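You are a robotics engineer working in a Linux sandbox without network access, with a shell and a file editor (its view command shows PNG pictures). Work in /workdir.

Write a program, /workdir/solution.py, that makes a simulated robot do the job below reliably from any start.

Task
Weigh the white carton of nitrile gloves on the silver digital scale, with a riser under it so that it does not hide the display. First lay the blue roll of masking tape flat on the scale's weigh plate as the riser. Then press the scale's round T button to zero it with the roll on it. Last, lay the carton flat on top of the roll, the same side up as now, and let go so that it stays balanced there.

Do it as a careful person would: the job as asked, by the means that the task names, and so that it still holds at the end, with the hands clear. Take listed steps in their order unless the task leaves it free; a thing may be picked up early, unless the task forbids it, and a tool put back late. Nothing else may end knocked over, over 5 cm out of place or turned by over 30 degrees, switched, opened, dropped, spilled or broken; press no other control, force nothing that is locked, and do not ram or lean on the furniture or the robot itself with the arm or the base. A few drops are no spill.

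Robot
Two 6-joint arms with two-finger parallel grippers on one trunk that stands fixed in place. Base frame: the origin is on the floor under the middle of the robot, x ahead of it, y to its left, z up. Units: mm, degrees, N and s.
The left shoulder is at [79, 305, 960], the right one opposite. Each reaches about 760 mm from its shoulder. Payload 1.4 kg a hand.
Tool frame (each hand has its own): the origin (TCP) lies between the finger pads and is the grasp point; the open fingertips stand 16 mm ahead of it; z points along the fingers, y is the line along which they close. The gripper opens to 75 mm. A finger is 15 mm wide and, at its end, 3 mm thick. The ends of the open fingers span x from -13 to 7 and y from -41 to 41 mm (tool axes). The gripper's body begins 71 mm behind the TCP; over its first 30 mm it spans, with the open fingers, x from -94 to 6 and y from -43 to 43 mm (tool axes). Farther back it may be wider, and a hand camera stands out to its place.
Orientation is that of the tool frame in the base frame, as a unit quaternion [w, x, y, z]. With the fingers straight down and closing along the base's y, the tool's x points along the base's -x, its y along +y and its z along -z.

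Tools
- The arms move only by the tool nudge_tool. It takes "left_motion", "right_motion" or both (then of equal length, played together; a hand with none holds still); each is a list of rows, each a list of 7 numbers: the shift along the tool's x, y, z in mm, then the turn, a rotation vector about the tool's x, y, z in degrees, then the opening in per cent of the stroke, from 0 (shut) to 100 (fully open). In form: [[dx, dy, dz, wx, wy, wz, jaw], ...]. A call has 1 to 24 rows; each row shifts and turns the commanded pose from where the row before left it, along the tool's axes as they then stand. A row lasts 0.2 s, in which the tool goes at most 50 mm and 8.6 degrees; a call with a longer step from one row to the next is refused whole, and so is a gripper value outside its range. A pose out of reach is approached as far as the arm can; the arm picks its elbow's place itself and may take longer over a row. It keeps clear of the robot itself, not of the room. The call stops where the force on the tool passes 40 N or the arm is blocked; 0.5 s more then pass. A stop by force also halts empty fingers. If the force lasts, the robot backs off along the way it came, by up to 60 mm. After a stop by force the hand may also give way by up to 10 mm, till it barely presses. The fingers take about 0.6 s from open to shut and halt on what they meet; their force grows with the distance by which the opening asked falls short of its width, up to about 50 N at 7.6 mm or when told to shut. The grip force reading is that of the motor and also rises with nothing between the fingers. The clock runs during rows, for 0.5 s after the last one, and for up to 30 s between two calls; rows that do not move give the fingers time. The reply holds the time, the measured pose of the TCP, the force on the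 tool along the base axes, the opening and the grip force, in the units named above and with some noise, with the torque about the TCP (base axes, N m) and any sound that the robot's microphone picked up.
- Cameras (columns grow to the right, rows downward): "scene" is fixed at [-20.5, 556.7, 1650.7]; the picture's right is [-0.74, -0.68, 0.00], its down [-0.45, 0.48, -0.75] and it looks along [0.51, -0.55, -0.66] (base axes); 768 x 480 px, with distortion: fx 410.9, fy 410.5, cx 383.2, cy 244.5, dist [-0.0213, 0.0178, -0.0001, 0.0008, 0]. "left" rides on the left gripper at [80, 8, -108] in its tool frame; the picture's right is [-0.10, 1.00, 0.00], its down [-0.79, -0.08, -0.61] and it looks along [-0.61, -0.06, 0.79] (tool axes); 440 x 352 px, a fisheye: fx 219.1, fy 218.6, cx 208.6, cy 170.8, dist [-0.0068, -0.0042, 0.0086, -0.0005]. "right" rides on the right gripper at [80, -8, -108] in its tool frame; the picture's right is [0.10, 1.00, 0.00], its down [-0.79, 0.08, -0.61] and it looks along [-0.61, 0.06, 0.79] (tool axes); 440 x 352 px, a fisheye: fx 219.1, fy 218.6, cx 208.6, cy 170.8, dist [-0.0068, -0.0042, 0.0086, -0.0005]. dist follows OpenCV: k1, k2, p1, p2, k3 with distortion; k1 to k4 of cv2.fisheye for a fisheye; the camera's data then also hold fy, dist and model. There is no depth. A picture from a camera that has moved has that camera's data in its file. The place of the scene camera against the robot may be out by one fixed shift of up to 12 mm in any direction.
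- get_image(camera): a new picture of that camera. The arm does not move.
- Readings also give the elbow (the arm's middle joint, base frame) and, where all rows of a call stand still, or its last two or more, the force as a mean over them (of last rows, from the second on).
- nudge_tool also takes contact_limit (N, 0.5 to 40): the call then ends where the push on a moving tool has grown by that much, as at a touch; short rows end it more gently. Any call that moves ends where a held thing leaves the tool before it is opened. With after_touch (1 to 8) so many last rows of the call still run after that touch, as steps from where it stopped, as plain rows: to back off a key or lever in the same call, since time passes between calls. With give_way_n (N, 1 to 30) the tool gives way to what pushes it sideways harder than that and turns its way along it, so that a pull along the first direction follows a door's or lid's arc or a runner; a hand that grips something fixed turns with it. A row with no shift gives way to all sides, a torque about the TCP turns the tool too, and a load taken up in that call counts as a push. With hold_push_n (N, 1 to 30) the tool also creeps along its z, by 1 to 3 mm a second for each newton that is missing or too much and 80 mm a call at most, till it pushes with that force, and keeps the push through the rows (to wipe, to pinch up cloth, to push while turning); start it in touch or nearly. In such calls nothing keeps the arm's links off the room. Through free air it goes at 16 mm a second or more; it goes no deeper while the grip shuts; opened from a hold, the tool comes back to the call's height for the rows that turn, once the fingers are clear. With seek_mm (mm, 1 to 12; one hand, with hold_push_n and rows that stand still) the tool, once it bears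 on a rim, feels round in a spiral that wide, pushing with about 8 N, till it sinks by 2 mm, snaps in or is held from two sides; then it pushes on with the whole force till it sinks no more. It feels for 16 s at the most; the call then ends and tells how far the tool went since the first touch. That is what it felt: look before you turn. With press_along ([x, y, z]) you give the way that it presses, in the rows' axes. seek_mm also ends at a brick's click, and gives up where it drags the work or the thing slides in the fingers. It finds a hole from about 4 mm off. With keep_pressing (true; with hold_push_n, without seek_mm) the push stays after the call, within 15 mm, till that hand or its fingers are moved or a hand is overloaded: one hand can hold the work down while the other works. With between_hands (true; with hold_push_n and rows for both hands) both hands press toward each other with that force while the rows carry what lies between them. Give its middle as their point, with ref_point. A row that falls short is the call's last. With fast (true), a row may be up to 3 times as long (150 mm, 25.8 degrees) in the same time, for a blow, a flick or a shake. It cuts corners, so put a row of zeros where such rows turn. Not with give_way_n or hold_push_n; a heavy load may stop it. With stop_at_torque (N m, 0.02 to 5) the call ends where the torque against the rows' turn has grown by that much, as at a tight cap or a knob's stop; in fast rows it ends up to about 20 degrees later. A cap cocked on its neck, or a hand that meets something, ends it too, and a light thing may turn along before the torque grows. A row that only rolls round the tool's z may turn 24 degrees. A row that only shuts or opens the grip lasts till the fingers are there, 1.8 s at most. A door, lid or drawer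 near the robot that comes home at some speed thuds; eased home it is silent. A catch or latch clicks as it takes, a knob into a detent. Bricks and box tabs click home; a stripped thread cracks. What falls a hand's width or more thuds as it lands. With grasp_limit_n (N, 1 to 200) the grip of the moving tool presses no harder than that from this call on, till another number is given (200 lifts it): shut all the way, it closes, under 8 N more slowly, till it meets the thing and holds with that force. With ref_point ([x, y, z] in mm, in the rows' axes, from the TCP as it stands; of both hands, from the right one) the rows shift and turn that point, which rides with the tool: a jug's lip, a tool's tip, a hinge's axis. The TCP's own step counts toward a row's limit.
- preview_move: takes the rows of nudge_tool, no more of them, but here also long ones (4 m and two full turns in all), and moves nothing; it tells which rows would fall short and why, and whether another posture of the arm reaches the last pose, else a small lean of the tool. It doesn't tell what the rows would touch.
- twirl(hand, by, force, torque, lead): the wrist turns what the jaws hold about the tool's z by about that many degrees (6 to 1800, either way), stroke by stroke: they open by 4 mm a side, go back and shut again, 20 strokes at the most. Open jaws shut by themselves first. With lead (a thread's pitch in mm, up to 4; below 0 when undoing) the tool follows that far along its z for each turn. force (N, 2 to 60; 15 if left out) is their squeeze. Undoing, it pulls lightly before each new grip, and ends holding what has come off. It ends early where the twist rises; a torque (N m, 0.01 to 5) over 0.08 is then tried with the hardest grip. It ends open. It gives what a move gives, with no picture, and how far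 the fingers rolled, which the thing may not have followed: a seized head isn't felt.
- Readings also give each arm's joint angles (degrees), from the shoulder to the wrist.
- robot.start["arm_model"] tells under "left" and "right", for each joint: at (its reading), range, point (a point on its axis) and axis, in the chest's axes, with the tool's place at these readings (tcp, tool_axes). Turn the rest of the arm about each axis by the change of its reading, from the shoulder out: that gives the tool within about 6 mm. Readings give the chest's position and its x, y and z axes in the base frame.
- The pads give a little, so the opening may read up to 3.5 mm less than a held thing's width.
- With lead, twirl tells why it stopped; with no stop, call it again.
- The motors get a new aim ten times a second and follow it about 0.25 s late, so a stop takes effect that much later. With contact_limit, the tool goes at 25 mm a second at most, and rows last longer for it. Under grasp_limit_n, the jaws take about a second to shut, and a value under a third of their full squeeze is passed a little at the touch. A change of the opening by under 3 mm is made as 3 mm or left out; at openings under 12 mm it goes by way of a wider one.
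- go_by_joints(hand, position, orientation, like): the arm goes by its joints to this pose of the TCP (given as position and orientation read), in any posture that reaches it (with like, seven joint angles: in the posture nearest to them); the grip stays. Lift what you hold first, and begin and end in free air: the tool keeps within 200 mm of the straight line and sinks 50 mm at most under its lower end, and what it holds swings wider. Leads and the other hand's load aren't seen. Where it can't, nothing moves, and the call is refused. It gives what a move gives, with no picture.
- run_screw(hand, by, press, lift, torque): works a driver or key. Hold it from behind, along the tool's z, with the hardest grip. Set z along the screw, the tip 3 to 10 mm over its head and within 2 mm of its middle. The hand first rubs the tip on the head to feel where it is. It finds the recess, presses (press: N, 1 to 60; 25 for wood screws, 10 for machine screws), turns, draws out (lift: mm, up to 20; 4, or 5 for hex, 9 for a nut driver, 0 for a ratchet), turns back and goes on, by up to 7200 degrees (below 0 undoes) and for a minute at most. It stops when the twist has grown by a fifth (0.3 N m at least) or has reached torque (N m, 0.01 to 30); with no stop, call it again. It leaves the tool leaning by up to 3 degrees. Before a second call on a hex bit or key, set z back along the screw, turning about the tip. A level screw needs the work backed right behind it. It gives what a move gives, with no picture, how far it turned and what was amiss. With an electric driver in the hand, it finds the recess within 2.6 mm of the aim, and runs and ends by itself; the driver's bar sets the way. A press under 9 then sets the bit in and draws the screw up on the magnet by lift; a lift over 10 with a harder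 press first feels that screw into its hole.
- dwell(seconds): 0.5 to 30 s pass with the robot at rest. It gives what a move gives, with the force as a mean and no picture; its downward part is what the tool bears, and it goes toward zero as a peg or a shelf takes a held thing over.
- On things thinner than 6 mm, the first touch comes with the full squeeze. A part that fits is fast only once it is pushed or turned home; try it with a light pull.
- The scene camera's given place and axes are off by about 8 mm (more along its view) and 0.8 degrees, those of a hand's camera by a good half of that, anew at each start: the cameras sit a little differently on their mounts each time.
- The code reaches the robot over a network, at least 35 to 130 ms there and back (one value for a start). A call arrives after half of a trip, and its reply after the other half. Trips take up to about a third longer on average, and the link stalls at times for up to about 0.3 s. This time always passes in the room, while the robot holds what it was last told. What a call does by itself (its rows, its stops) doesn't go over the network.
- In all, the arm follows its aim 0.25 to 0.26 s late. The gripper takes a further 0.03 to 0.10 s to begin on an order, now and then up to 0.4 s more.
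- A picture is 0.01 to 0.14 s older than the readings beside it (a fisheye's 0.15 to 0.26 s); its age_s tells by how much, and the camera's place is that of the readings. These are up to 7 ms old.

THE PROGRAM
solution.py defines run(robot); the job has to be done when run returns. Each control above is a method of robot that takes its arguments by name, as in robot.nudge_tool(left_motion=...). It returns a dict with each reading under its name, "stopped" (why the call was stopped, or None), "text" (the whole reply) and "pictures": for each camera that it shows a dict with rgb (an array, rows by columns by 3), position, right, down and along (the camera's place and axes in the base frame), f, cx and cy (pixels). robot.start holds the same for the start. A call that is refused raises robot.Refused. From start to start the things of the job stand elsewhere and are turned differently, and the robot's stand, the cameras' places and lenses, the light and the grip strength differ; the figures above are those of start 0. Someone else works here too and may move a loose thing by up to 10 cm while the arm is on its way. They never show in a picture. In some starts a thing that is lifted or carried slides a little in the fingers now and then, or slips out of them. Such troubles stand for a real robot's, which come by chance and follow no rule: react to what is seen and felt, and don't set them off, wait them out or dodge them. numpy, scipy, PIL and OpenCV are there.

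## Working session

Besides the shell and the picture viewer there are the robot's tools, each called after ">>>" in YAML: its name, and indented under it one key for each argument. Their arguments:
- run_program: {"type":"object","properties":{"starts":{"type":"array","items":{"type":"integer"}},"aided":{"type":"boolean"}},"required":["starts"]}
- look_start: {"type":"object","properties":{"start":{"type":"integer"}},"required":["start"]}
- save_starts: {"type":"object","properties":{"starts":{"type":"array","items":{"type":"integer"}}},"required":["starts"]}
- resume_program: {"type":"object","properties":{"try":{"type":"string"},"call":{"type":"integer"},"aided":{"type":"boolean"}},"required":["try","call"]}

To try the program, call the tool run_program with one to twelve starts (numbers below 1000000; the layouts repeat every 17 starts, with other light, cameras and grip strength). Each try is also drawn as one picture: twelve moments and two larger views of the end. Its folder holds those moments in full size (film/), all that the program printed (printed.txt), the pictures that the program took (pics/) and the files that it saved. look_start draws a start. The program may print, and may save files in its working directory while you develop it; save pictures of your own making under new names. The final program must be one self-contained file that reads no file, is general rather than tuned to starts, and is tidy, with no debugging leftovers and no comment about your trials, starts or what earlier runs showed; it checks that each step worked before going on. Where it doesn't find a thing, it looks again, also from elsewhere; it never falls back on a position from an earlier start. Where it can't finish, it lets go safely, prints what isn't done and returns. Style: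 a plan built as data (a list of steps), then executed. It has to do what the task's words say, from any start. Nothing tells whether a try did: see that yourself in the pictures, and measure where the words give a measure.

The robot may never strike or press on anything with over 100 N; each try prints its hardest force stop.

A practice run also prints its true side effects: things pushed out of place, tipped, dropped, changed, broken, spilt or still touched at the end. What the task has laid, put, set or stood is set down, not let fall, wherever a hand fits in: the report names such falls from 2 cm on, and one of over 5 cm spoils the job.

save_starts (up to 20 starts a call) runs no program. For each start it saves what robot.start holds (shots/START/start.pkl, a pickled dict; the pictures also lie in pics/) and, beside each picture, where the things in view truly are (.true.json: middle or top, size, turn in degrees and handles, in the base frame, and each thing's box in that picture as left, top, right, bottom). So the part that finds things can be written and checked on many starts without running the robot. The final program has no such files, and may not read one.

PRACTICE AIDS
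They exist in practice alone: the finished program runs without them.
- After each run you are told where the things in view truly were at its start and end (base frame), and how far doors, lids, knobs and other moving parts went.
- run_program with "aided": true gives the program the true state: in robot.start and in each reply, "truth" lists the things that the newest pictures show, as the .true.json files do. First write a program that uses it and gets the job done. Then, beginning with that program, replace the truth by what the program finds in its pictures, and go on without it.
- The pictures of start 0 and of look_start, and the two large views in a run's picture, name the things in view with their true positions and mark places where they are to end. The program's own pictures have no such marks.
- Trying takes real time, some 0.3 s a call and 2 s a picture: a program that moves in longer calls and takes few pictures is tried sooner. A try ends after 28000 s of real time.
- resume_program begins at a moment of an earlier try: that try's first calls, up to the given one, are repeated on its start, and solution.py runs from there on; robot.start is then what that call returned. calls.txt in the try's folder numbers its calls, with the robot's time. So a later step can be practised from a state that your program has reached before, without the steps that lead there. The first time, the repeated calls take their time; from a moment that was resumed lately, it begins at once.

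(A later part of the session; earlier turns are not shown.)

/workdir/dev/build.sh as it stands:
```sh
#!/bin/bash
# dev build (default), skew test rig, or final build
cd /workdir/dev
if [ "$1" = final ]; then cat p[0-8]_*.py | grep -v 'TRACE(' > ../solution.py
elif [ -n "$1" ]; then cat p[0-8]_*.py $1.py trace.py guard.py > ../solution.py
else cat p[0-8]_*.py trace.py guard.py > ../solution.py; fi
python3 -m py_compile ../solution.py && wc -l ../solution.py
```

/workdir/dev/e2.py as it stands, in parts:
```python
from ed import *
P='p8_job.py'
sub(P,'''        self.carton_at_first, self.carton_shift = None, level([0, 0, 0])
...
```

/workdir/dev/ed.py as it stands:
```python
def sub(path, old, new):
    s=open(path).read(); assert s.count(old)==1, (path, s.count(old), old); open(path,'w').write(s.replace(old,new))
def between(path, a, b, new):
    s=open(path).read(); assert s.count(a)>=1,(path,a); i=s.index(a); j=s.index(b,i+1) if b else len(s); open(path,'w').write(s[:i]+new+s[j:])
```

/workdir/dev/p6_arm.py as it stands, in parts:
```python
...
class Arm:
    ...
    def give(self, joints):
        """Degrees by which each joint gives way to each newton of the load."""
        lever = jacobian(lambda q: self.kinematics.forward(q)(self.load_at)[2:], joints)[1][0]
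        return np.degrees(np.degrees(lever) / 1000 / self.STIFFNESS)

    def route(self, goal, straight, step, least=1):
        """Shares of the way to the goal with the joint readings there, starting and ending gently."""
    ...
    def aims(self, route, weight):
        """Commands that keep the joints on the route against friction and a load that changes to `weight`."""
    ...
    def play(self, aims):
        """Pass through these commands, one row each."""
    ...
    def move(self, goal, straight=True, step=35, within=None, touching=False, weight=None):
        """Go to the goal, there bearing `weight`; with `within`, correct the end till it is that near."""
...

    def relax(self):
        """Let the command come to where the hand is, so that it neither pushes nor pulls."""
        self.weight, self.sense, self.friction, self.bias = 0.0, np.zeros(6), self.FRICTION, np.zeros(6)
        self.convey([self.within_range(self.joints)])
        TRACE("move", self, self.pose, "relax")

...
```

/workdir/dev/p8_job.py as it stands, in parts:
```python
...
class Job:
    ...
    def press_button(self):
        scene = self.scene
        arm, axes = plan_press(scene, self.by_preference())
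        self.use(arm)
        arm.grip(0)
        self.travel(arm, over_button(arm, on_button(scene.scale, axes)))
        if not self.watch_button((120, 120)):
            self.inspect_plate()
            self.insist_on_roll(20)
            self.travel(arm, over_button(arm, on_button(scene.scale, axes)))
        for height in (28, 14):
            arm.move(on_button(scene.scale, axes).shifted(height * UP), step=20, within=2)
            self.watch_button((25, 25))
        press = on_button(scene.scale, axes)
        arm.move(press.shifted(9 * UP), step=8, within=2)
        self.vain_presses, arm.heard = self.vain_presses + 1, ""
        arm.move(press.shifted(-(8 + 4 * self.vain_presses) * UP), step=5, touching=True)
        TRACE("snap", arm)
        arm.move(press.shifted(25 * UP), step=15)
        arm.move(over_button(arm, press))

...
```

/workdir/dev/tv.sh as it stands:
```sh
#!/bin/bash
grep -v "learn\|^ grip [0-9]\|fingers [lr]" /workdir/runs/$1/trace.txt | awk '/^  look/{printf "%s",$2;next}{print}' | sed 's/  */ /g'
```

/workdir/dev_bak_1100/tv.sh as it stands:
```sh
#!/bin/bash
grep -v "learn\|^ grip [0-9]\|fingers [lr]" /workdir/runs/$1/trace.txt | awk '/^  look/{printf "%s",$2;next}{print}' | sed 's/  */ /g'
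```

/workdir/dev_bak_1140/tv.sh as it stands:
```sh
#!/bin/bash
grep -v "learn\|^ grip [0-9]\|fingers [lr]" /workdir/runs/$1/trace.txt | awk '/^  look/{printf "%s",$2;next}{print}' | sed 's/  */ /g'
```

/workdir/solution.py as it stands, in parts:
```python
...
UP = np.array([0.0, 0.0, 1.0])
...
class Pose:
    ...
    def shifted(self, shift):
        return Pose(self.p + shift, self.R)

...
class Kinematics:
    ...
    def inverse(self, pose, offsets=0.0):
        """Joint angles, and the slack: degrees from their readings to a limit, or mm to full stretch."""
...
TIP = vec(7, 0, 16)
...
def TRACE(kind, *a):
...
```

```bash
cd /workdir/dev; cp ../solution.py /workdir/solution_028.py; cat > e3.py <<'EOF'
from ed import *
sub('p6_arm.py','''    def relax(self):''','''    def push(self, point, force):
        """Bear straight down for a moment with this point of the hand, which already touches something."""
        self.load_at, touching = point, self.kinematics.inverse(self.aim)[0]
        deeper = -force * self.give(self.joints)
        stopped = self.play([touching + share * deeper for share in (0.3, 0.7, 1, 1, 1, 1, 0.5, 0)])
        TRACE("move", self, self.pose, stopped)

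    def relax(self):''')
sub('p8_job.py','''        arm.move(press.shifted(-(8 + 4 * self.vain_presses) * UP), step=5, touching=True)
''','''        arm.move(press.shifted(-6 * UP), step=5, touching=True)
        arm.push(TIP, 1 + 1.5 * self.vain_presses)
''')
EOF
python3 e3.py; ./build.sh; timeout 250 python3 mock.py 1 | tail -3; grep -n "" ../runs/028_start84/calls.txt | sed -n 60,85p | cut -c1-160
```

```text
1849 ../solution.py
This has not worked yet: lay the roll on the weigh plate.
Not done: lay the roll on the weigh plate; zero the scale with its T button; lay the carton on the roll; take the hands clear.
MOCK done 1 280 calls 34.2s
60:60 80.8 s go_by_joints
61:61 82.2 s dwell
62:62 83.5 s nudge_tool
63:63 85.4 s nudge_tool
64:64 88.2 s nudge_tool
65:65 88.3 s get_image
66:66 93.0 s nudge_tool
67:67 94.6 s nudge_tool
68:68 98.8 s nudge_tool
69:69 99.9 s nudge_tool
70:70 100.0 s get_image
71:71 103.0 s nudge_tool
72:72 103.0 s get_image
73:73 104.7 s nudge_tool
74:74 104.8 s get_image
75:75 106.4 s nudge_tool
76:76 107.6 s nudge_tool
77:77 108.5 s nudge_tool
78:78 109.5 s nudge_tool
79:79 111.6 s nudge_tool
80:80 111.7 s get_image
81:81 113.4 s nudge_tool
82:82 115.0 s nudge_tool
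83:83 115.0 s get_image
84:84 117.8 s nudge_tool
85:85 117.8 s get_image
```

>>> run_program:
  starts: [118,135,113,116,117,112,102,108,110,111,114,115]

```text
start 118: the program ran to its end; ended at 173 s after 114 calls; force stops 0; side effects: none; picture: runs/029_start118/film.png
truly, at the start (base frame, mm): masking tape middle [573.0, 248.0, 952.0], turned -7.0 degrees; digital scale pan top [688.0, 42.0, 958.0], turned -90.0 degrees; digital scale tare button middle [584.0, -13.0, 959.0], slid to -0.0 (shut 0.0, open 2.0); box of nitrile gloves middle [690.0, -270.0, 1098.0], turned -90.0 degrees; bolt middle [602.0, -303.0, 953.0], turned 75.0 degrees; bolt middle [597.0, -238.0, 953.0], turned -109.0 degrees; bolt middle [616.0, -303.0, 958.0], turned 82.0 degrees; bolt middle [616.0, -241.0, 960.0], turned -96.0 degrees; bolt middle [628.0, -237.0, 953.0], turned -94.0 degrees; bolt middle [637.0, -299.0, 961.0], turned 78.0 degrees; bolt middle [638.0, -238.0, 960.0], turned -97.0 degrees; bolt middle [662.0, -302.0, 953.0], turned 66.0 degrees; bolt middle [660.0, -237.0, 953.0], turned -70.0 degrees; bolt middle [672.0, -305.0, 958.0], turned 86.0 degrees; bolt middle [675.0, -236.0, 956.0], turned -89.0 degrees; bolt middle [689.0, -237.0, 953.0], turned -105.0 degrees
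truly, at the end (base frame, mm): masking tape middle [683.0, 41.0, 970.0], turned -10.0 degrees; digital scale pan top [688.0, 42.0, 958.0], turned -90.0 degrees; digital scale tare button middle [584.0, -13.0, 959.0], slid to -0.0 (shut 0.0, open 2.0); box of nitrile gloves middle [686.0, 40.0, 1016.0], turned -104.0 degrees; bolt middle [602.0, -303.0, 953.0], turned 75.0 degrees; bolt middle [616.0, -303.0, 958.0], turned 82.0 degrees; bolt middle [597.0, -238.0, 953.0], turned -109.0 degrees; bolt middle [637.0, -299.0, 961.0], turned 78.0 degrees; bolt middle [615.0, -241.0, 959.0], turned -96.0 degrees; bolt middle [628.0, -237.0, 953.0], turned -95.0 degrees; bolt middle [662.0, -302.0, 953.0], turned 66.0 degrees; bolt middle [638.0, -238.0, 960.0], turned -97.0 degrees; bolt middle [672.0, -305.0, 958.0], turned 86.0 degrees; bolt middle [660.0, -237.0, 953.0], turned -70.0 degrees; bolt middle [692.0, -303.0, 953.0], turned 86.0 degrees; bolt middle [675.0, -236.0, 956.0], turned -89.0 degrees
truly, parts that move: digital scale tare button slides from 0 (shut) to 2 (open) mm: -0 at the start, -0 to 0.1 on the way, -0 at the end
Done: the carton lies on the roll on the zeroed scale.

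start 135: the program ran to its end; ended at 186 s after 114 calls; force stops 0; side effects: none; picture: runs/029_start135/film.png
truly, at the start (base frame, mm): masking tape middle [573.0, 248.0, 952.0], turned -7.0 degrees; digital scale pan top [688.0, 42.0, 958.0], turned -90.0 degrees; digital scale tare button middle [584.0, -13.0, 959.0], slid to -0.0 (shut 0.0, open 2.0); box of nitrile gloves middle [690.0, -270.0, 1098.0], turned -90.0 degrees; bolt middle [629.0, -303.0, 953.0], turned 95.0 degrees; bolt middle [637.0, -299.0, 961.0], turned 78.0 degrees; parts bin middle [690.0, -270.0, 1002.0], turned -90.0 degrees; digital scale middle [670.0, 42.0, 949.0], turned -90.0 degrees
truly, at the end (base frame, mm): masking tape middle [682.0, 40.0, 970.0], turned -2.0 degrees; digital scale pan top [688.0, 42.0, 958.0], turned -90.0 degrees; digital scale tare button middle [584.0, -13.0, 959.0], slid to -0.0 (shut 0.0, open 2.0); box of nitrile gloves middle [676.0, 42.0, 1016.0], turned -107.0 degrees; bolt middle [629.0, -303.0, 953.0], turned 95.0 degrees; bolt middle [637.0, -299.0, 961.0], turned 78.0 degrees; parts bin middle [690.0, -270.0, 1002.0], turned -90.0 degrees
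truly, parts that move: digital scale tare button slides from 0 (shut) to 2 (open) mm: -0 at the start, -0 to 0.4 on the way, -0 at the end
Done: the carton lies on the roll on the zeroed scale.

start 113: the program ran to its end; ended at 175 s after 116 calls; force stops 0; side effects: none; picture: runs/029_start113/film.png
truly, at the start (base frame, mm): masking tape middle [577.0, 254.0, 952.0], turned -157.0 degrees; digital scale pan top [588.0, -10.0, 958.0], turned -90.0 degrees; digital scale tare button middle [484.0, -65.0, 959.0], slid to -0.0 (shut 0.0, open 2.0); box of nitrile gloves middle [690.0, -270.0, 1098.0], turned -90.0 degrees; bolt middle [616.0, -303.0, 958.0], turned 82.0 degrees; bolt middle [616.0, -241.0, 960.0], turned -96.0 degrees; bolt middle [629.0, -303.0, 953.0], turned 95.0 degrees; bolt middle [628.0, -237.0, 953.0], turned -94.0 degrees; bolt middle [637.0, -299.0, 961.0], turned 78.0 degrees; bolt middle [638.0, -238.0, 960.0], turned -97.0 degrees; bolt middle [662.0, -302.0, 953.0], turned 66.0 degrees; bolt middle [660.0, -237.0, 953.0], turned -70.0 degrees; bolt middle [672.0, -305.0, 958.0], turned 86.0 degrees; bolt middle [675.0, -236.0, 956.0], turned -89.0 degrees; bolt middle [692.0, -303.0, 953.0], turned 86.0 degrees; bolt middle [689.0, -237.0, 953.0], turned -105.0 degrees
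truly, at the end (base frame, mm): masking tape middle [587.0, -12.0, 970.0], turned 179.0 degrees; digital scale pan top [588.0, -10.0, 958.0], turned -90.0 degrees; digital scale tare button middle [484.0, -65.0, 959.0], slid to -0.0 (shut 0.0, open 2.0); box of nitrile gloves middle [591.0, -11.0, 1016.0], turned -88.0 degrees; bolt middle [616.0, -303.0, 958.0], turned 82.0 degrees; bolt middle [629.0, -303.0, 953.0], turned 95.0 degrees; bolt middle [637.0, -299.0, 961.0], turned 78.0 degrees; bolt middle [615.0, -241.0, 959.0], turned -96.0 degrees; bolt middle [628.0, -237.0, 953.0], turned -95.0 degrees; bolt middle [662.0, -302.0, 953.0], turned 66.0 degrees; bolt middle [638.0, -238.0, 960.0], turned -97.0 degrees; bolt middle [672.0, -305.0, 958.0], turned 86.0 degrees; bolt middle [660.0, -237.0, 953.0], turned -70.0 degrees; bolt middle [692.0, -303.0, 953.0], turned 86.0 degrees; bolt middle [675.0, -236.0, 956.0], turned -89.0 degrees; parts bin middle [690.0, -270.0, 1002.0], turned -90.0 degrees
truly, parts that move: digital scale tare button slides from 0 (shut) to 2 (open) mm: -0 at the start, -0 to 1.1 on the way, -0 at the end
Done: the carton lies on the roll on the zeroed scale.

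start 116: the program ran to its end; ended at 210 s after 135 calls; force stops 0; side effects: none; picture: runs/029_start116/film.png
truly, at the start (base frame, mm): masking tape middle [711.0, 111.0, 952.0], turned -38.0 degrees; digital scale pan top [676.0, -160.0, 958.0], turned -90.0 degrees; digital scale tare button middle [572.0, -215.0, 959.0], slid to -0.0 (shut 0.0, open 2.0); box of nitrile gloves middle [640.0, -420.0, 1098.0], turned -90.0 degrees; bolt middle [547.0, -388.0, 953.0], turned -109.0 degrees; bolt middle [566.0, -391.0, 960.0], turned -96.0 degrees; bolt middle [578.0, -387.0, 953.0], turned -94.0 degrees; bolt middle [588.0, -388.0, 960.0], turned -97.0 degrees; bolt middle [566.0, -453.0, 958.0], turned 82.0 degrees; bolt middle [610.0, -387.0, 953.0], turned -70.0 degrees; bolt middle [579.0, -453.0, 953.0], turned 95.0 degrees; bolt middle [587.0, -449.0, 961.0], turned 78.0 degrees; bolt middle [625.0, -386.0, 956.0], turned -89.0 degrees; bolt middle [612.0, -452.0, 953.0], turned 66.0 degrees; bolt middle [639.0, -387.0, 953.0], turned -105.0 degrees; bolt middle [622.0, -455.0, 958.0], turned 86.0 degrees
truly, at the end (base frame, mm): masking tape middle [672.0, -162.0, 970.0], turned -105.0 degrees; digital scale pan top [676.0, -160.0, 958.0], turned -90.0 degrees; digital scale tare button middle [572.0, -215.0, 959.0], slid to -0.0 (shut 0.0, open 2.0); box of nitrile gloves middle [670.0, -167.0, 1016.0], turned -90.0 degrees; bolt middle [547.0, -388.0, 953.0], turned -109.0 degrees; bolt middle [565.0, -391.0, 959.0], turned -96.0 degrees; bolt middle [566.0, -453.0, 958.0], turned 82.0 degrees; bolt middle [578.0, -387.0, 953.0], turned -95.0 degrees; bolt middle [579.0, -453.0, 953.0], turned 95.0 degrees;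 bolt middle [588.0, -388.0, 960.0], turned -97.0 degrees; bolt middle [587.0, -449.0, 961.0], turned 78.0 degrees; bolt middle [610.0, -387.0, 953.0], turned -70.0 degrees; bolt middle [612.0, -452.0, 953.0], turned 66.0 degrees; bolt middle [625.0, -386.0, 956.0], turned -89.0 degrees; bolt middle [622.0, -455.0, 958.0], turned 86.0 degrees; bolt middle [639.0, -387.0, 953.0], turned -105.0 degrees
truly, parts that move: digital scale tare button slides from 0 (shut) to 2 (open) mm: -0 at the start, -0 to 1.1 on the way, -0 at the end
Done: the carton lies on the roll on the zeroed scale.

start 117: the program ran to its end; ended at 179 s after 119 calls; force stops 0; side effects: none; picture: runs/029_start117/film.png
truly, at the start (base frame, mm): masking tape middle [506.0, 216.0, 952.0], turned -128.0 degrees; digital scale pan top [551.0, -10.0, 958.0], turned -90.0 degrees; digital scale tare button middle [447.0, -65.0, 959.0], slid to -0.0 (shut 0.0, open 2.0); box of nitrile gloves middle [640.0, -270.0, 1098.0], turned -90.0 degrees; bolt middle [552.0, -303.0, 953.0], turned 75.0 degrees; bolt middle [547.0, -238.0, 953.0], turned -109.0 degrees; bolt middle [566.0, -303.0, 958.0], turned 82.0 degrees; bolt middle [566.0, -241.0, 960.0], turned -96.0 degrees; bolt middle [579.0, -303.0, 953.0], turned 95.0 degrees; bolt middle [578.0, -237.0, 953.0], turned -94.0 degrees; bolt middle [587.0, -299.0, 961.0], turned 78.0 degrees; bolt middle [588.0, -238.0, 960.0], turned -97.0 degrees; bolt middle [612.0, -302.0, 953.0], turned 66.0 degrees; bolt middle [610.0, -237.0, 953.0], turned -70.0 degrees; bolt middle [622.0, -305.0, 958.0], turned 86.0 degrees; bolt middle [625.0, -236.0, 956.0], turned -89.0 degrees
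truly, at the end (base frame, mm): masking tape middle [551.0, -13.0, 970.0], turned -136.0 degrees; digital scale pan top [551.0, -10.0, 958.0], turned -90.0 degrees; digital scale tare button middle [447.0, -65.0, 959.0], slid to -0.0 (shut 0.0, open 2.0); box of nitrile gloves middle [550.0, -17.0, 1016.0], turned -84.0 degrees; bolt middle [552.0, -303.0, 953.0], turned 75.0 degrees; bolt middle [566.0, -303.0, 958.0], turned 82.0 degrees; bolt middle [579.0, -303.0, 953.0], turned 95.0 degrees; bolt middle [547.0, -238.0, 953.0], turned -109.0 degrees; bolt middle [587.0, -299.0, 961.0], turned 78.0 degrees; bolt middle [565.0, -241.0, 959.0], turned -96.0 degrees; bolt middle [612.0, -302.0, 953.0], turned 66.0 degrees; bolt middle [578.0, -237.0, 953.0], turned -94.0 degrees; bolt middle [588.0, -238.0, 960.0], turned -97.0 degrees; bolt middle [622.0, -305.0, 958.0], turned 86.0 degrees; bolt middle [610.0, -237.0, 953.0], turned -70.0 degrees; bolt middle [642.0, -303.0, 953.0], turned 86.0 degrees
truly, parts that move: digital scale tare button slides from 0 (shut) to 2 (open) mm: -0 at the start, -0 to 1.3 on the way, -0 at the end
Done: the carton lies on the roll on the zeroed scale.

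start 112: the program ran to its end; ended at 161 s after 107 calls; force stops 0; side effects: none; picture: runs/029_start112/film.png
truly, at the start (base frame, mm): masking tape middle [555.0, 234.0, 952.0], turned 140.0 degrees; digital scale pan top [538.0, -22.0, 958.0], turned -90.0 degrees; digital scale tare button middle [434.0, -77.0, 959.0], slid to -0.0 (shut 0.0, open 2.0); box of nitrile gloves middle [540.0, -320.0, 1098.0], turned -90.0 degrees; parts bin middle [540.0, -320.0, 1002.0], turned -90.0 degrees; bolt middle [549.0, -289.0, 959.0], turned -112.0 degrees; digital scale middle [520.0, -22.0, 949.0], turned -90.0 degrees
truly, at the end (base frame, mm): masking tape middle [534.0, -17.0, 970.0], turned 115.0 degrees; digital scale pan top [538.0, -22.0, 958.0], turned -90.0 degrees; digital scale tare button middle [434.0, -77.0, 959.0], slid to -0.0 (shut 0.0, open 2.0); box of nitrile gloves middle [530.0, -17.0, 1016.0], turned -87.0 degrees; bolt middle [487.0, -349.0, 961.0], turned 78.0 degrees; bolt middle [512.0, -352.0, 953.0], turned 66.0 degrees; bolt middle [522.0, -355.0, 958.0], turned 86.0 degrees; bolt middle [542.0, -353.0, 953.0], turned 86.0 degrees; parts bin middle [540.0, -320.0, 1002.0], turned -90.0 degrees; bolt middle [556.0, -352.0, 953.0], turned 97.0 degrees; bolt middle [571.0, -352.0, 953.0], turned 107.0 degrees; bolt middle [604.0, -353.0, 953.0], turned 79.0 degrees; bolt middle [628.0, -353.0, 953.0], turned 94.0 degrees; bolt middle [628.0, -287.0, 953.0], turned -94.0 degrees; digital scale middle [520.0, -22.0, 949.0], turned -90.0 degrees
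truly, parts that move: digital scale tare button slides from 0 (shut) to 2 (open) mm: -0 at the start, -0 to 1.5 on the way, -0 at the end
Done: the carton lies on the roll on the zeroed scale.

start 102: the program ran to its end; ended at 155 s after 109 calls; force stops 0; side effects: none; picture: runs/029_start102/film.png
truly, at the start (base frame, mm): masking tape middle [620.0, 244.0, 952.0], turned 101.0 degrees; digital scale pan top [588.0, 70.0, 958.0], turned -90.0 degrees; digital scale tare button middle [484.0, 15.0, 959.0], slid to -0.0 (shut 0.0, open 2.0); box of nitrile gloves middle [590.0, -220.0, 1098.0], turned -90.0 degrees; bolt middle [516.0, -253.0, 958.0], turned 82.0 degrees; bolt middle [516.0, -191.0, 960.0], turned -96.0 degrees; bolt middle [572.0, -255.0, 958.0], turned 86.0 degrees; bolt middle [528.0, -187.0, 953.0], turned -94.0 degrees; bolt middle [538.0, -188.0, 960.0], turned -97.0 degrees; bolt middle [592.0, -253.0, 953.0], turned 86.0 degrees; bolt middle [560.0, -187.0, 953.0], turned -70.0 degrees; bolt middle [606.0, -252.0, 953.0], turned 97.0 degrees; bolt middle [575.0, -186.0, 956.0], turned -89.0 degrees; parts bin middle [590.0, -220.0, 1002.0], turned -90.0 degrees; bolt middle [621.0, -252.0, 953.0], turned 107.0 degrees; bolt middle [589.0, -187.0, 953.0], turned -105.0 degrees
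truly, at the end (base frame, mm): masking tape middle [586.0, 68.0, 970.0], turned 73.0 degrees; digital scale pan top [588.0, 70.0, 958.0], turned -90.0 degrees; digital scale tare button middle [484.0, 15.0, 959.0], slid to -0.0 (shut 0.0, open 2.0); box of nitrile gloves middle [583.0, 68.0, 1016.0], turned -89.0 degrees; bolt middle [516.0, -253.0, 958.0], turned 82.0 degrees; bolt middle [515.0, -191.0, 959.0], turned -96.0 degrees; bolt middle [572.0, -255.0, 958.0], turned 86.0 degrees; bolt middle [528.0, -187.0, 953.0], turned -94.0 degrees; bolt middle [538.0, -188.0, 960.0], turned -97.0 degrees; bolt middle [592.0, -253.0, 953.0], turned 86.0 degrees; bolt middle [560.0, -187.0, 953.0], turned -70.0 degrees; bolt middle [606.0, -252.0, 953.0], turned 97.0 degrees; parts bin middle [590.0, -220.0, 1002.0], turned -90.0 degrees; bolt middle [575.0, -186.0, 956.0], turned -89.0 degrees; bolt middle [621.0, -252.0, 953.0], turned 107.0 degrees; bolt middle [589.0, -187.0, 953.0], turned -105.0 degrees
truly, parts that move: digital scale tare button slides from 0 (shut) to 2 (open) mm: -0 at the start, -0 to 1.3 on the way, -0 at the end
Done: the carton lies on the roll on the zeroed scale.

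start 108: the program ran to its end; ended at 193 s after 129 calls; force stops 0; side effects: none; picture: runs/029_start108/film.png
truly, at the start (base frame, mm): masking tape middle [618.0, 379.0, 952.0], turned -141.0 degrees; digital scale pan top [599.0, 90.0, 958.0], turned -90.0 degrees; digital scale tare button middle [495.0, 35.0, 959.0], slid to -0.0 (shut 0.0, open 2.0); box of nitrile gloves middle [690.0, -170.0, 1098.0], turned -90.0 degrees; digital scale middle [581.0, 90.0, 949.0], turned -90.0 degrees; raw timing cover middle [328.0, -684.0, 735.0], turned -93.0 degrees; parts bin middle [690.0, -170.0, 1002.0], turned -90.0 degrees
truly, at the end (base frame, mm): masking tape middle [600.0, 93.0, 970.0], turned -165.0 degrees; digital scale pan top [599.0, 90.0, 958.0], turned -90.0 degrees; digital scale tare button middle [495.0, 35.0, 959.0], slid to -0.0 (shut 0.0, open 2.0); box of nitrile gloves middle [596.0, 95.0, 1016.0], turned -85.0 degrees; raw timing cover middle [328.0, -684.0, 735.0], turned -93.0 degrees; chip brush middle [80.0, -630.0, 759.0], turned -87.0 degrees; digital scale middle [581.0, 90.0, 949.0], turned -90.0 degrees
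truly, parts that move: digital scale tare button slides from 0 (shut) to 2 (open) mm: -0 at the start, -0 to -0 on the way, -0 at the end
While trying to lay the roll on the weigh plate: the left arm was stopped (stopped in row 6 (left hand): the held thing left the tool; the commanded pose is now the measured one).
This has not worked yet: lay the roll on the weigh plate.
Done: the carton lies on the roll on the zeroed scale.

start 110: the program ran to its end; ended at 152 s after 107 calls; force stops 0; side effects: none; picture: runs/029_start110/film.png
truly, at the start (base frame, mm): masking tape middle [569.0, 210.0, 952.0], turned 63.0 degrees; digital scale pan top [503.0, -10.0, 958.0], turned -90.0 degrees; digital scale tare button middle [399.0, -65.0, 959.0], slid to -0.0 (shut 0.0, open 2.0); box of nitrile gloves middle [540.0, -270.0, 1098.0], turned -90.0 degrees; bolt middle [452.0, -303.0, 953.0], turned 75.0 degrees; bolt middle [466.0, -303.0, 958.0], turned 82.0 degrees; bolt middle [479.0, -303.0, 953.0], turned 95.0 degrees; bolt middle [487.0, -299.0, 961.0], turned 78.0 degrees; bolt middle [512.0, -302.0, 953.0], turned 66.0 degrees; bolt middle [447.0, -238.0, 953.0], turned -109.0 degrees; bolt middle [522.0, -305.0, 958.0], turned 86.0 degrees; bolt middle [466.0, -241.0, 960.0], turned -96.0 degrees; bolt middle [478.0, -237.0, 953.0], turned -94.0 degrees; bolt middle [488.0, -238.0, 960.0], turned -97.0 degrees; bolt middle [510.0, -237.0, 953.0], turned -70.0 degrees; parts bin middle [540.0, -270.0, 1002.0], turned -90.0 degrees
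truly, at the end (base frame, mm): masking tape middle [502.0, -11.0, 970.0], turned 39.0 degrees; digital scale pan top [503.0, -10.0, 958.0], turned -90.0 degrees; digital scale tare button middle [399.0, -65.0, 959.0], slid to -0.0 (shut 0.0, open 2.0); box of nitrile gloves middle [501.0, -8.0, 1016.0], turned -88.0 degrees; bolt middle [452.0, -303.0, 953.0], turned 75.0 degrees; bolt middle [466.0, -303.0, 958.0], turned 82.0 degrees; bolt middle [479.0, -303.0, 953.0], turned 95.0 degrees; bolt middle [487.0, -299.0, 961.0], turned 78.0 degrees; bolt middle [447.0, -238.0, 953.0], turned -109.0 degrees; bolt middle [465.0, -241.0, 959.0], turned -96.0 degrees; bolt middle [512.0, -302.0, 953.0], turned 66.0 degrees; bolt middle [522.0, -305.0, 958.0], turned 86.0 degrees; bolt middle [478.0, -237.0, 953.0], turned -94.0 degrees; bolt middle [488.0, -238.0, 960.0], turned -97.0 degrees; bolt middle [542.0, -303.0, 953.0], turned 86.0 degrees; bolt middle [510.0, -237.0, 953.0], turned -70.0 degrees
truly, parts that move: digital scale tare button slides from 0 (shut) to 2 (open) mm: -0 at the start, -0 to 1.8 on the way, -0 at the end
Done: the carton lies on the roll on the zeroed scale.

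start 111: the program ran to its end; ended at 175 s after 110 calls; force stops 0; side effects: none; picture: runs/029_start111/film.png
truly, at the start (base frame, mm): masking tape middle [622.0, 190.0, 952.0], turned 8.0 degrees; digital scale pan top [581.0, -60.0, 958.0], turned -90.0 degrees; digital scale tare button middle [477.0, -115.0, 959.0], slid to -0.0 (shut 0.0, open 2.0); box of nitrile gloves middle [640.0, -320.0, 1098.0], turned -90.0 degrees; bolt middle [566.0, -353.0, 958.0], turned 82.0 degrees; bolt middle [579.0, -353.0, 953.0], turned 95.0 degrees; bolt middle [587.0, -349.0, 961.0], turned 78.0 degrees; parts bin middle [640.0, -320.0, 1002.0], turned -90.0 degrees; digital scale middle [563.0, -60.0, 949.0], turned -90.0 degrees
truly, at the end (base frame, mm): masking tape middle [583.0, -66.0, 970.0], turned -7.0 degrees; digital scale pan top [581.0, -60.0, 958.0], turned -90.0 degrees; digital scale tare button middle [477.0, -115.0, 959.0], slid to -0.0 (shut 0.0, open 2.0); box of nitrile gloves middle [582.0, -72.0, 1016.0], turned -89.0 degrees; bolt middle [566.0, -353.0, 958.0], turned 82.0 degrees; bolt middle [579.0, -353.0, 953.0], turned 95.0 degrees; bolt middle [587.0, -349.0, 961.0], turned 78.0 degrees; parts bin middle [640.0, -320.0, 1002.0], turned -90.0 degrees; digital scale middle [563.0, -60.0, 949.0], turned -90.0 degrees
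truly, parts that move: digital scale tare button slides from 0 (shut) to 2 (open) mm: -0 at the start, -0 to 2 on the way, -0 at the end
Done: the carton lies on the roll on the zeroed scale.

start 114: the program ran to its end; ended at 141 s after 100 calls; force stops 0; side effects: none; picture: runs/029_start114/film.png
truly, at the start (base frame, mm): masking tape middle [582.0, 263.0, 952.0], turned -57.0 degrees; digital scale pan top [538.0, 72.0, 958.0], turned -90.0 degrees; digital scale tare button middle [434.0, 17.0, 959.0], slid to -0.0 (shut 0.0, open 2.0); box of nitrile gloves middle [540.0, -220.0, 1098.0], turned -90.0 degrees; digital scale middle [520.0, 72.0, 949.0], turned -90.0 degrees; parts bin middle [540.0, -220.0, 1002.0], turned -90.0 degrees; raw timing cover middle [178.0, -734.0, 735.0], turned -93.0 degrees; bolt middle [539.0, -187.0, 953.0], turned -105.0 degrees; bolt middle [549.0, -189.0, 959.0], turned -112.0 degrees
truly, at the end (base frame, mm): masking tape middle [539.0, 76.0, 970.0], turned -77.0 degrees; digital scale pan top [538.0, 72.0, 958.0], turned -90.0 degrees; digital scale tare button middle [434.0, 17.0, 959.0], slid to -0.0 (shut 0.0, open 2.0); box of nitrile gloves middle [539.0, 79.0, 1016.0], turned -85.0 degrees; bolt middle [488.0, -188.0, 960.0], turned -97.0 degrees; parts bin middle [540.0, -220.0, 1002.0], turned -90.0 degrees; bolt middle [510.0, -187.0, 953.0], turned -70.0 degrees; bolt middle [525.0, -186.0, 956.0], turned -89.0 degrees; bolt middle [539.0, -187.0, 953.0], turned -105.0 degrees; bolt middle [549.0, -189.0, 959.0], turned -112.0 degrees; bolt middle [572.0, -187.0, 953.0], turned -86.0 degrees; bolt middle [597.0, -188.0, 953.0], turned -110.0 degrees; digital scale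 middle [520.0, 72.0, 949.0], turned -90.0 degrees; bolt middle [628.0, -187.0, 953.0], turned -94.0 degrees
truly, parts that move: digital scale tare button slides from 0 (shut) to 2 (open) mm: -0 at the start, -0 to 2 on the way, -0 at the end
Done: the carton lies on the roll on the zeroed scale.

start 115: the program ran to its end; ended at 155 s after 111 calls; force stops 0; side effects: none; picture: runs/029_start115/film.png
truly, at the start (base frame, mm): masking tape middle [595.0, 299.0, 952.0], turned -57.0 degrees; digital scale pan top [610.0, 90.0, 958.0], turned -90.0 degrees; digital scale tare button middle [506.0, 35.0, 959.0], slid to -0.0 (shut 0.0, open 2.0); box of nitrile gloves middle [690.0, -170.0, 1098.0], turned -90.0 degrees; bolt middle [616.0, -203.0, 958.0], turned 82.0 degrees; bolt middle [637.0, -199.0, 961.0], turned 78.0 degrees; bolt middle [616.0, -141.0, 960.0], turned -96.0 degrees; digital scale middle [592.0, 90.0, 949.0], turned -90.0 degrees; bolt middle [628.0, -137.0, 953.0], turned -94.0 degrees; bolt middle [638.0, -138.0, 960.0], turned -97.0 degrees; bolt middle [672.0, -205.0, 958.0], turned 86.0 degrees; bolt middle [660.0, -137.0, 953.0], turned -70.0 degrees; bolt middle [692.0, -203.0, 953.0], turned 86.0 degrees; bolt middle [675.0, -136.0, 956.0], turned -89.0 degrees; bolt middle [706.0, -202.0, 953.0], turned 97.0 degrees; raw timing cover middle [328.0, -684.0, 735.0], turned -93.0 degrees
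truly, at the end (base frame, mm): masking tape middle [607.0, 86.0, 970.0], turned -79.0 degrees; digital scale pan top [610.0, 90.0, 958.0], turned -90.0 degrees; digital scale tare button middle [506.0, 35.0, 959.0], slid to -0.0 (shut 0.0, open 2.0); box of nitrile gloves middle [605.0, 86.0, 1016.0], turned -90.0 degrees; bolt middle [616.0, -203.0, 958.0], turned 82.0 degrees; bolt middle [637.0, -199.0, 961.0], turned 78.0 degrees; bolt middle [615.0, -141.0, 959.0], turned -96.0 degrees; raw timing cover middle [328.0, -684.0, 735.0], turned -93.0 degrees; bolt middle [672.0, -205.0, 958.0], turned 86.0 degrees; digital scale middle [592.0, 90.0, 949.0], turned -90.0 degrees; bolt middle [628.0, -137.0, 953.0], turned -94.0 degrees; bolt middle [638.0, -138.0, 960.0], turned -97.0 degrees; bolt middle [692.0, -203.0, 953.0], turned 86.0 degrees; bolt middle [660.0, -137.0, 953.0], turned -70.0 degrees
truly, parts that move: digital scale tare button slides from 0 (shut) to 2 (open) mm: -0 at the start, -0 to 0.8 on the way, -0 at the end
Done: the carton lies on the roll on the zeroed scale.
```

```bash
cd /workdir/dev; python3 ev.py 029; for r in 108 118; do ./tv.sh 029_start$r | sed -n '/STEP zero/,/STEP lay the carton/p' | grep " t[0-9]\|width" | tail -9| cut -c1-150; done
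```

```text
029_start102 roll jump [-32.  -4.] | roll jump [62. 16.] | roll slid [2.0, -3.3, -0.0] [-2.8, -4.4, 0.0] q0.74 | no scale@roll | w[29, 29]click | left [14. 84. 0] -20 False
029_start108 lay the roll on the weigh plate: the left arm was stopped (stopped in row 6 (left hand): the held thing left the t | roll jump [-30.  15.] | roll slid [2.0, -1.6, 1.9] [-4.2, -4.9, 0.0] q0.97 | no scale@scale | w[29, 29]click | no carton@carton | left [-16. 84.  0] -15 False | carton jump [-3. 54.] | carton jump [  3. -53.] | carton jump [-9. 42.]
029_start110 w[28, 28]click | left [14. 84. 0] -20 False
029_start111 roll jump [56. 29.] | roll slid [-2.0, 6.3, 3.5] [0.7, -1.5, -0.0] q0.73 | t52 err [-0.5  0.3 16.1] | w[30, 30]click | no carton@carton | right [14. 84. 0] -15 False
029_start112 roll jump [ -4. -30.] | w[28, 29]click | left [14. 84. 0] -20 False
029_start113 no scale@scale | w[29, 29]clickclick | right [ 14. -84.  0] 10 False
029_start114 scale jump [-26.  30.] | roll slid [2.2, -1.6, -0.1] [-3.0, -3.8, -0.0] q0.85 | w[28, 29]click | left [14. 84. 0] -20 False | t132 err [ 7.6 -1.5 14.4]
029_start115 roll jump [-3. 57.] | roll jump [-1. 37.] | w[29, 29]click | left [ 4. 84. 0] -20 False
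029_start116 held w 18.0@roll | t61 err [ 2.6 -0.9 11.7] | roll jump [-83. -89.] | no roll@roll | t99 err [ 5.8  0.5 14.9] | w[30, 31]click | right [14. 84. 0] -15 False
029_start117 no scale@scale | w[29, 28]click | left [ 4. 84. 0] -25 False | carton jump [36.  7.] | right [ 4. 84. 0] -20 False | carton jump [-36.  -6.] | carton slid [-9.3, 0.3, -1.3] [0.8, -0.5, -4.4] q0.98
029_start118 t45 err [ 5.  -3.  18.1] | w[29, 31]clickclick | right [ 14. -88.  0] 15 False | carton slid [-0.6, 6.9, -0.6] [-0.4, 0.0, 1.0] q0.96
029_start135 held w 19.4@roll | w[29, 29]clickclick | no carton@carton | right [ -6. -84.  0] 15 False | carton slid [-6.8, 3.6, -0.9] [-0.1, 0.8, 4.0] q0.97
 t100 l [512 36 993] err [-0.2 -1 -3.3] [0.3 0.6 -0.3] sl34 w0.0 
 t101 l [512 36 993] err [-1.3 -0.5 1.4] [-0.2 -0.1 -0] sl34 w0.0 
 t103 l [512 36 988] err [-0.4 0.6 -0.6] [0.3 -0.1 -0.2] sl36 w0.0 
 t105 l [512 36 973] err [1.8 -1.2 5.7] [-0.6 -0.8 -0.1] sl39 w0.0 
 t107 l [515 35 979] err [0 0 0] [0 0 0] sl40 w0.0 click
#19 t109 l [512 36 1004] err [0.9 -1.2 0.2] [-0 0.1 -0.1] sl31 w0.0 
 t110 l [469 61 1049] err [2.6 -0.3 3.5] [-0.4 -0.6 -0.1] sl27 w0.0 
 t113 l [448 162 1092] err [-0.6 1 2.3] [-0.1 -0.3 0.3] sl12 w0.0 
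 width [np.float64(29.25), np.float64(29.25)] click
 t81 r [567 -23 987] err [-0.7 0.7 -2] [0.2 0.1 -0.2] sl39 w0.0 
 t82 r [567 -23 987] err [-1.8 -0.1 -2.2] [-0.1 0.5 0.2] sl39 w0.0 
 t83 r [567 -23 987] err [0.9 -0.2 0.9] [0.1 -0.2 -0] sl39 w0.0 
 t85 r [567 -23 972] err [1.5 -1.8 5] [0.1 -0.6 -0.2] sl46 w0.0 click
 t87 r [570 -23 978] err [0 0 0] [0 0 0] sl46 w0.0 click
#13 t89 r [567 -23 1003] err [1 -1.3 1.7] [0.2 -0.4 0.1] sl31 w0.0 
 t90 r [523 -47 1048] err [1.3 0.5 1] [0.1 0.1 -0.2] sl47 w0.0 
 t93 r [438 -92 1092] err [0.5 -0.1 3.3] [0.2 -0.7 -0.1] sl16 w0.0 
 width [np.float64(29.25), np.float64(30.75)] clickclick
```

```bash
cd /workdir/dev; cat > e4.py <<'EOF'
from ed import *
between('p6_arm.py','    def push(self, point, force):','    def relax(self):','''    def push(self, goal, point, force):
        """Go to the goal, there bear straight down with this point of the hand, and ease off again."""
        self.load_at = point
        *way, there = self.aims(self.route(goal, True, 6), 0)
        deeper = -force * self.give(self.joints)
        stopped = self.play(way + [there + share * deeper for share in (0.15, 0.4, 0.7, 1, 1)])
        TRACE("move", self, goal, stopped)
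        if not stopped:
            self.play([there + deeper / 2, there])

''')
sub('p8_job.py','''        arm.move(press.shifted(-6 * UP), step=5, touching=True)
        arm.push(TIP, 1 + 1.5 * self.vain_presses)
''','''        arm.push(press.shifted(-5 * UP), TIP, 1 + 1.5 * self.vain_presses)
''')
EOF
python3 e4.py; ./build.sh; timeout 250 python3 mock.py 1 | tail -2; cat mock.py | head -60
```

```text
1851 ../solution.py
Not done: lay the roll on the weigh plate; zero the scale with its T button; lay the carton on the roll; take the hands clear.
MOCK done 1 280 calls 23.9s
"""Dry run: ideal arms, start pictures only. Catches crashes and endless loops."""
import sys,pickle,json,copy,importlib.util,os,time
sys.path.insert(0,'/workdir/dev')
from p1_geom import *
class Refused(Exception): pass
class Mock:
    Refused=Refused
    def __init__(s,n):
        s.start=pickle.load(open(f'/workdir/shots/{n}/start.pkl','rb'));s.calls=0
        s.start['truth']=json.load(open(f'/workdir/shots/{n}/pics/000_scene.true.json'))['things']
        s.st={k:v for k,v in s.start.items() if k not in('pictures','arm_model')};s.k={h:Kinematics(s.start,h) for h in('left','right')}
    def nudge_tool(s,left_motion=None,right_motion=None,**kw):
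        s.calls+=1
        for h,rows in(('left',left_motion),('right',right_motion)):
            if rows is None: continue
            assert 1<=len(rows)<=24;json.dumps(rows)
            q=s.st[h+'_orientation'];P=Pose(vec(*s.st[h+'_position']),Rotation.from_quat([*q[1:],q[0]]).as_matrix());worst=99
            for r in rows:
                assert np.linalg.norm(r[:3])<=50 and np.linalg.norm(r[3:6])<=8.6 and 0<=r[6]<=100,r
                P=P@Pose(vec(*r[:3]),rot(r[3:6]));worst=min(worst,s.k[h].inverse(P)[1])
            if worst<0: print('MOCK: out of reach',h,P.p.round(),round(worst,1))
            q=Rotation.from_matrix(P.R).as_quat();s.st[h+'_position']=list(P.p);s.st[h+'_orientation']=[q[3],*q[:3]];s.st[h+'_gripper_width']=rows[-1][6]*.75
            s.st[h+'_joint angles']=list(np.insert(s.k[h].inverse(P)[0],2,0));s.st['t']+=.5+.2*len(rows)
        return dict(s.st,pictures={})
    def go_by_joints(s,hand,position,orientation,like=None):
        json.dumps([position,orientation,like]);s.calls+=1
        s.st[hand+'_position']=list(position);s.st[hand+'_orientation']=list(orientation);s.st['t']+=1
        return dict(s.st,pictures={})
    def dwell(s,seconds): return dict(s.st,pictures={})
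    def get_image(s,camera): s.calls+=1;return dict(stopped=None,text='',pictures={camera:s.start['pictures'][camera]},truth=s.start['truth'])
if __name__=='__main__':
    os.chdir('/tmp')
    for n in sys.argv[1:]:
        sp=importlib.util.spec_from_file_location('sol','/workdir/solution.py');m=importlib.util.module_from_spec(sp);sys.modules['sol']=m;sp.loader.exec_module(m)
        r=Mock(int(n));t=time.time();m.run(r);print('MOCK done',n,r.calls,'calls %.1fs'%(time.time()-t))
```

```bash
cd /workdir/dev; ./tv.sh 029_start114 | grep -B8 -A8 "^ t132" | cut -c1-130; echo ======; ./tv.sh 029_start118 | grep -B8 -A5 "^ t45" | cut -c1-130; echo =====; ./tv.sh 029_start111 | grep -B8 -A5 "^ t52" | cut -c1-130
```

```text
 surprise 0.24
 t114 l [521 166 1136] err [0.3 1 -2.9] [0.1 0.4 0.2] sl23 w64.0 
 t117 l [521 166 1046] err [-0.9 -1.6 -3.6] [0 0.9 -0.2] sl22 w64.0 
#25 held carton [525.1 67.7 1042.1] moved [-0 -0 0.1] [-0 -0.1 -0] q0.98 w 64.0
 t120 l [521 166 1028] err [0.7 1.3 -0.4] [0.1 0.2 0.4] sl17 w64.0 
 t123 l [521 166 1013] err [-1 0.2 1] [-0.3 -0.2 0] sl13 w64.0 
 t125 l [521 166 1014] err [0 0 0] [0 0 0] sl12 w64.0 relax 
 t130 l [491 202 1012] err [-0.5 -0.3 -2.4] [0.2 0.3 0.1] sl9 w74.9 
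 t132 l [373 189 1007] err [7.6 -1.5 14.4] [-0.5 -1.8 0.1] sl-1 w74.9 
#26 found carton [530.4 71.7 1015] [-0.2 0.5 5.6] q0.98
 surprise 0.05
 offset [3.87 2.33 58.23]
STEP take the hands clear real 228
 t139 l [301 397 1130] err [-0.4 0.2 2.5] [0.2 -0.1 0.1] sl17 w74.9 
 t141 l [301 397 1030] err [-0.7 -1.7 1.1] [-0.1 0 -0.2] sl39 w74.9 
## Done: the carton lies on the roll on the zeroed scale.
======
 surprise 0.12
 t36 l [544 299 1003] err [0.3 0.9 -3.9] [0.2 0.5 -0.2] sl62 w18.7 
#6 held roll [543.6 252.8 976.2] moved [4.4 -0.4 -2] [-0.8 -3.3 0] q1.00 w 18.7
 t40 l [608 87 1020] err [-0.4 0.9 1.7] [0 -0.2 -0] sl49 w18.7 
#7 held roll [603.1 40.1 1001.2] moved [-1 0.1 0] [0 0.4 0] q0.89 w 18.7
 scale score 0.32
 found scale [679.7 43.1 958.5] [1.1 -0.5 -1.4] q0.71
 surprise 1.55
 t45 l [675 95 1010] err [5 -3 18.1] [-1.4 -2.7 0] sl2 w18.7 
#8 held roll [677.8 43.1 1008.7] moved [0.4 0.1 -0.1] [-0.1 0 0] q0.89 w 18.7
 t46 l [679 93 1000] err [3.6 0.1 -4.2] [-0.2 -0.5 -0] sl3 w18.7 
 t47 l [679 93 1000] err [0.4 -1 1.4] [-0 -0.3 0] sl3 w18.7 
 t49 l [682 92 987] err [-3.3 1.4 6.6] [-0.3 -0.2 -0.3] sl5 w18.7 
 t52 l [679 92 993] err [0 0 0] [0 0 0] sl7 w18.7 relax 
=====
 t46 l [558 -27 1004] err [1 -3.3 3.8] [-0.7 -0.4 -0.4] sl26 w18.5 
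#7 held roll [537.5 -66.3 989.8] moved [-0.7 -0.4 -1.3] [1.7 0.2 -0] q0.80 w 18.5
 scale score 0.31
 found scale [587.8 -66.5 957.5] [0.9 0.1 -1.8] q0.75
 surprise 1.18
 t49 l [596 -24 995] err [0.3 0.8 7] [-0.3 -0.7 -0.2] sl3 w18.5 
#8 held roll [582.6 -63.6 984.9] moved [0.3 -0.8 -0] [-0.7 0.5 -0] q0.74 w 18.5
 t51 l [607 -29 986] err [1.8 -1.6 -3.6] [-0.3 0 -0.1] sl2 w18.5 
 t52 l [607 -29 986] err [-0.5 0.3 16.1] [-0.7 -1.2 0] sl2 w18.5 
 t54 l [607 -29 986] err [2.8 -0.3 -5.5] [0.3 0 0.3] sl2 w18.5 
 t55 l [607 -29 986] err [-0.5 1.1 -2.2] [0.2 0.1 0.2] sl2 w18.5 
 t57 l [610 -30 973] err [-1 1.1 9.3] [-0.3 -1 0.1] sl4 w18.5 
 t59 l [608 -29 982] err [0 0 0] [0 0 0] sl6 w18.5 relax 
 t62 l [589 -18 1024] err [1 -0.8 -2.1] [0.2 0.2 -0.1] sl7 w47.4 
```

```bash
cd /workdir/runs; grep -H "While" 0[12]*/printed.txt | sed 's/printed.txt:While trying to//' | cut -c1-170 | uniq -c
```

```text
      6 019_start17/ lay the roll on the weigh plate: the fingers did not get astride the roll.
      1 020_start19/ lay the roll on the weigh plate: the fingers did not get astride the roll.
      1 020_start19/ lay the roll on the weigh plate: the scale does not show from nearby.
      1 020_start19/ lay the carton on the roll: the fingers did not get around the carton's end.
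      1 020_start19/ lay the carton on the roll: the right hand cannot bring the carton to the roll.
      1 020_start23/ zero the scale with its T button: the roll has shifted.
      1 021_start26/ lay the roll on the weigh plate: the left arm was stopped (stopped in row 8 (left hand): the held thing left the tool; the commanded pose is now the measured
      1 021_start27/ zero the scale with its T button: the scale does not show from nearby.
      5 021_start27/ zero the scale with its T button: the button was not in sight.
      1 021_start28/ lay the carton on the roll: the right hand cannot bring the carton to the roll.
      3 021_start28/ lay the carton on the roll: the carton or the roll is out of reach.
      5 023_start34/ lay the carton on the roll: no grip on the carton is within reach.
      1 023_start36/ lay the carton on the roll: the roll has shifted.
      1 023_start41/ zero the scale with its T button: the roll has shifted.
      1 025_start59/ lay the roll on the weigh plate: the left arm was stopped (stopped in row 7 (left hand): the held thing left the tool; the commanded pose is now the measured
      5 025_start62/ lay the carton on the roll: no grip on the carton is within reach.
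      1 025_start66/ lay the carton on the roll: the right hand was held up on its way.
      1 025_start67/ lay the carton on the roll: the roll has shifted.
      1 025_start68/ zero the scale with its T button: the roll has shifted.
      1 028_start101/ zero the scale with its T button: the roll has shifted.
      1 028_start84/ lay the roll on the weigh plate: the left arm was stopped (stopped in row 10 (left hand): the held thing left the tool; the commanded pose is now the measure
      1 029_start108/ lay the roll on the weigh plate: the left arm was stopped (stopped in row 6 (left hand): the held thing left the tool; the commanded pose is now the measure
```

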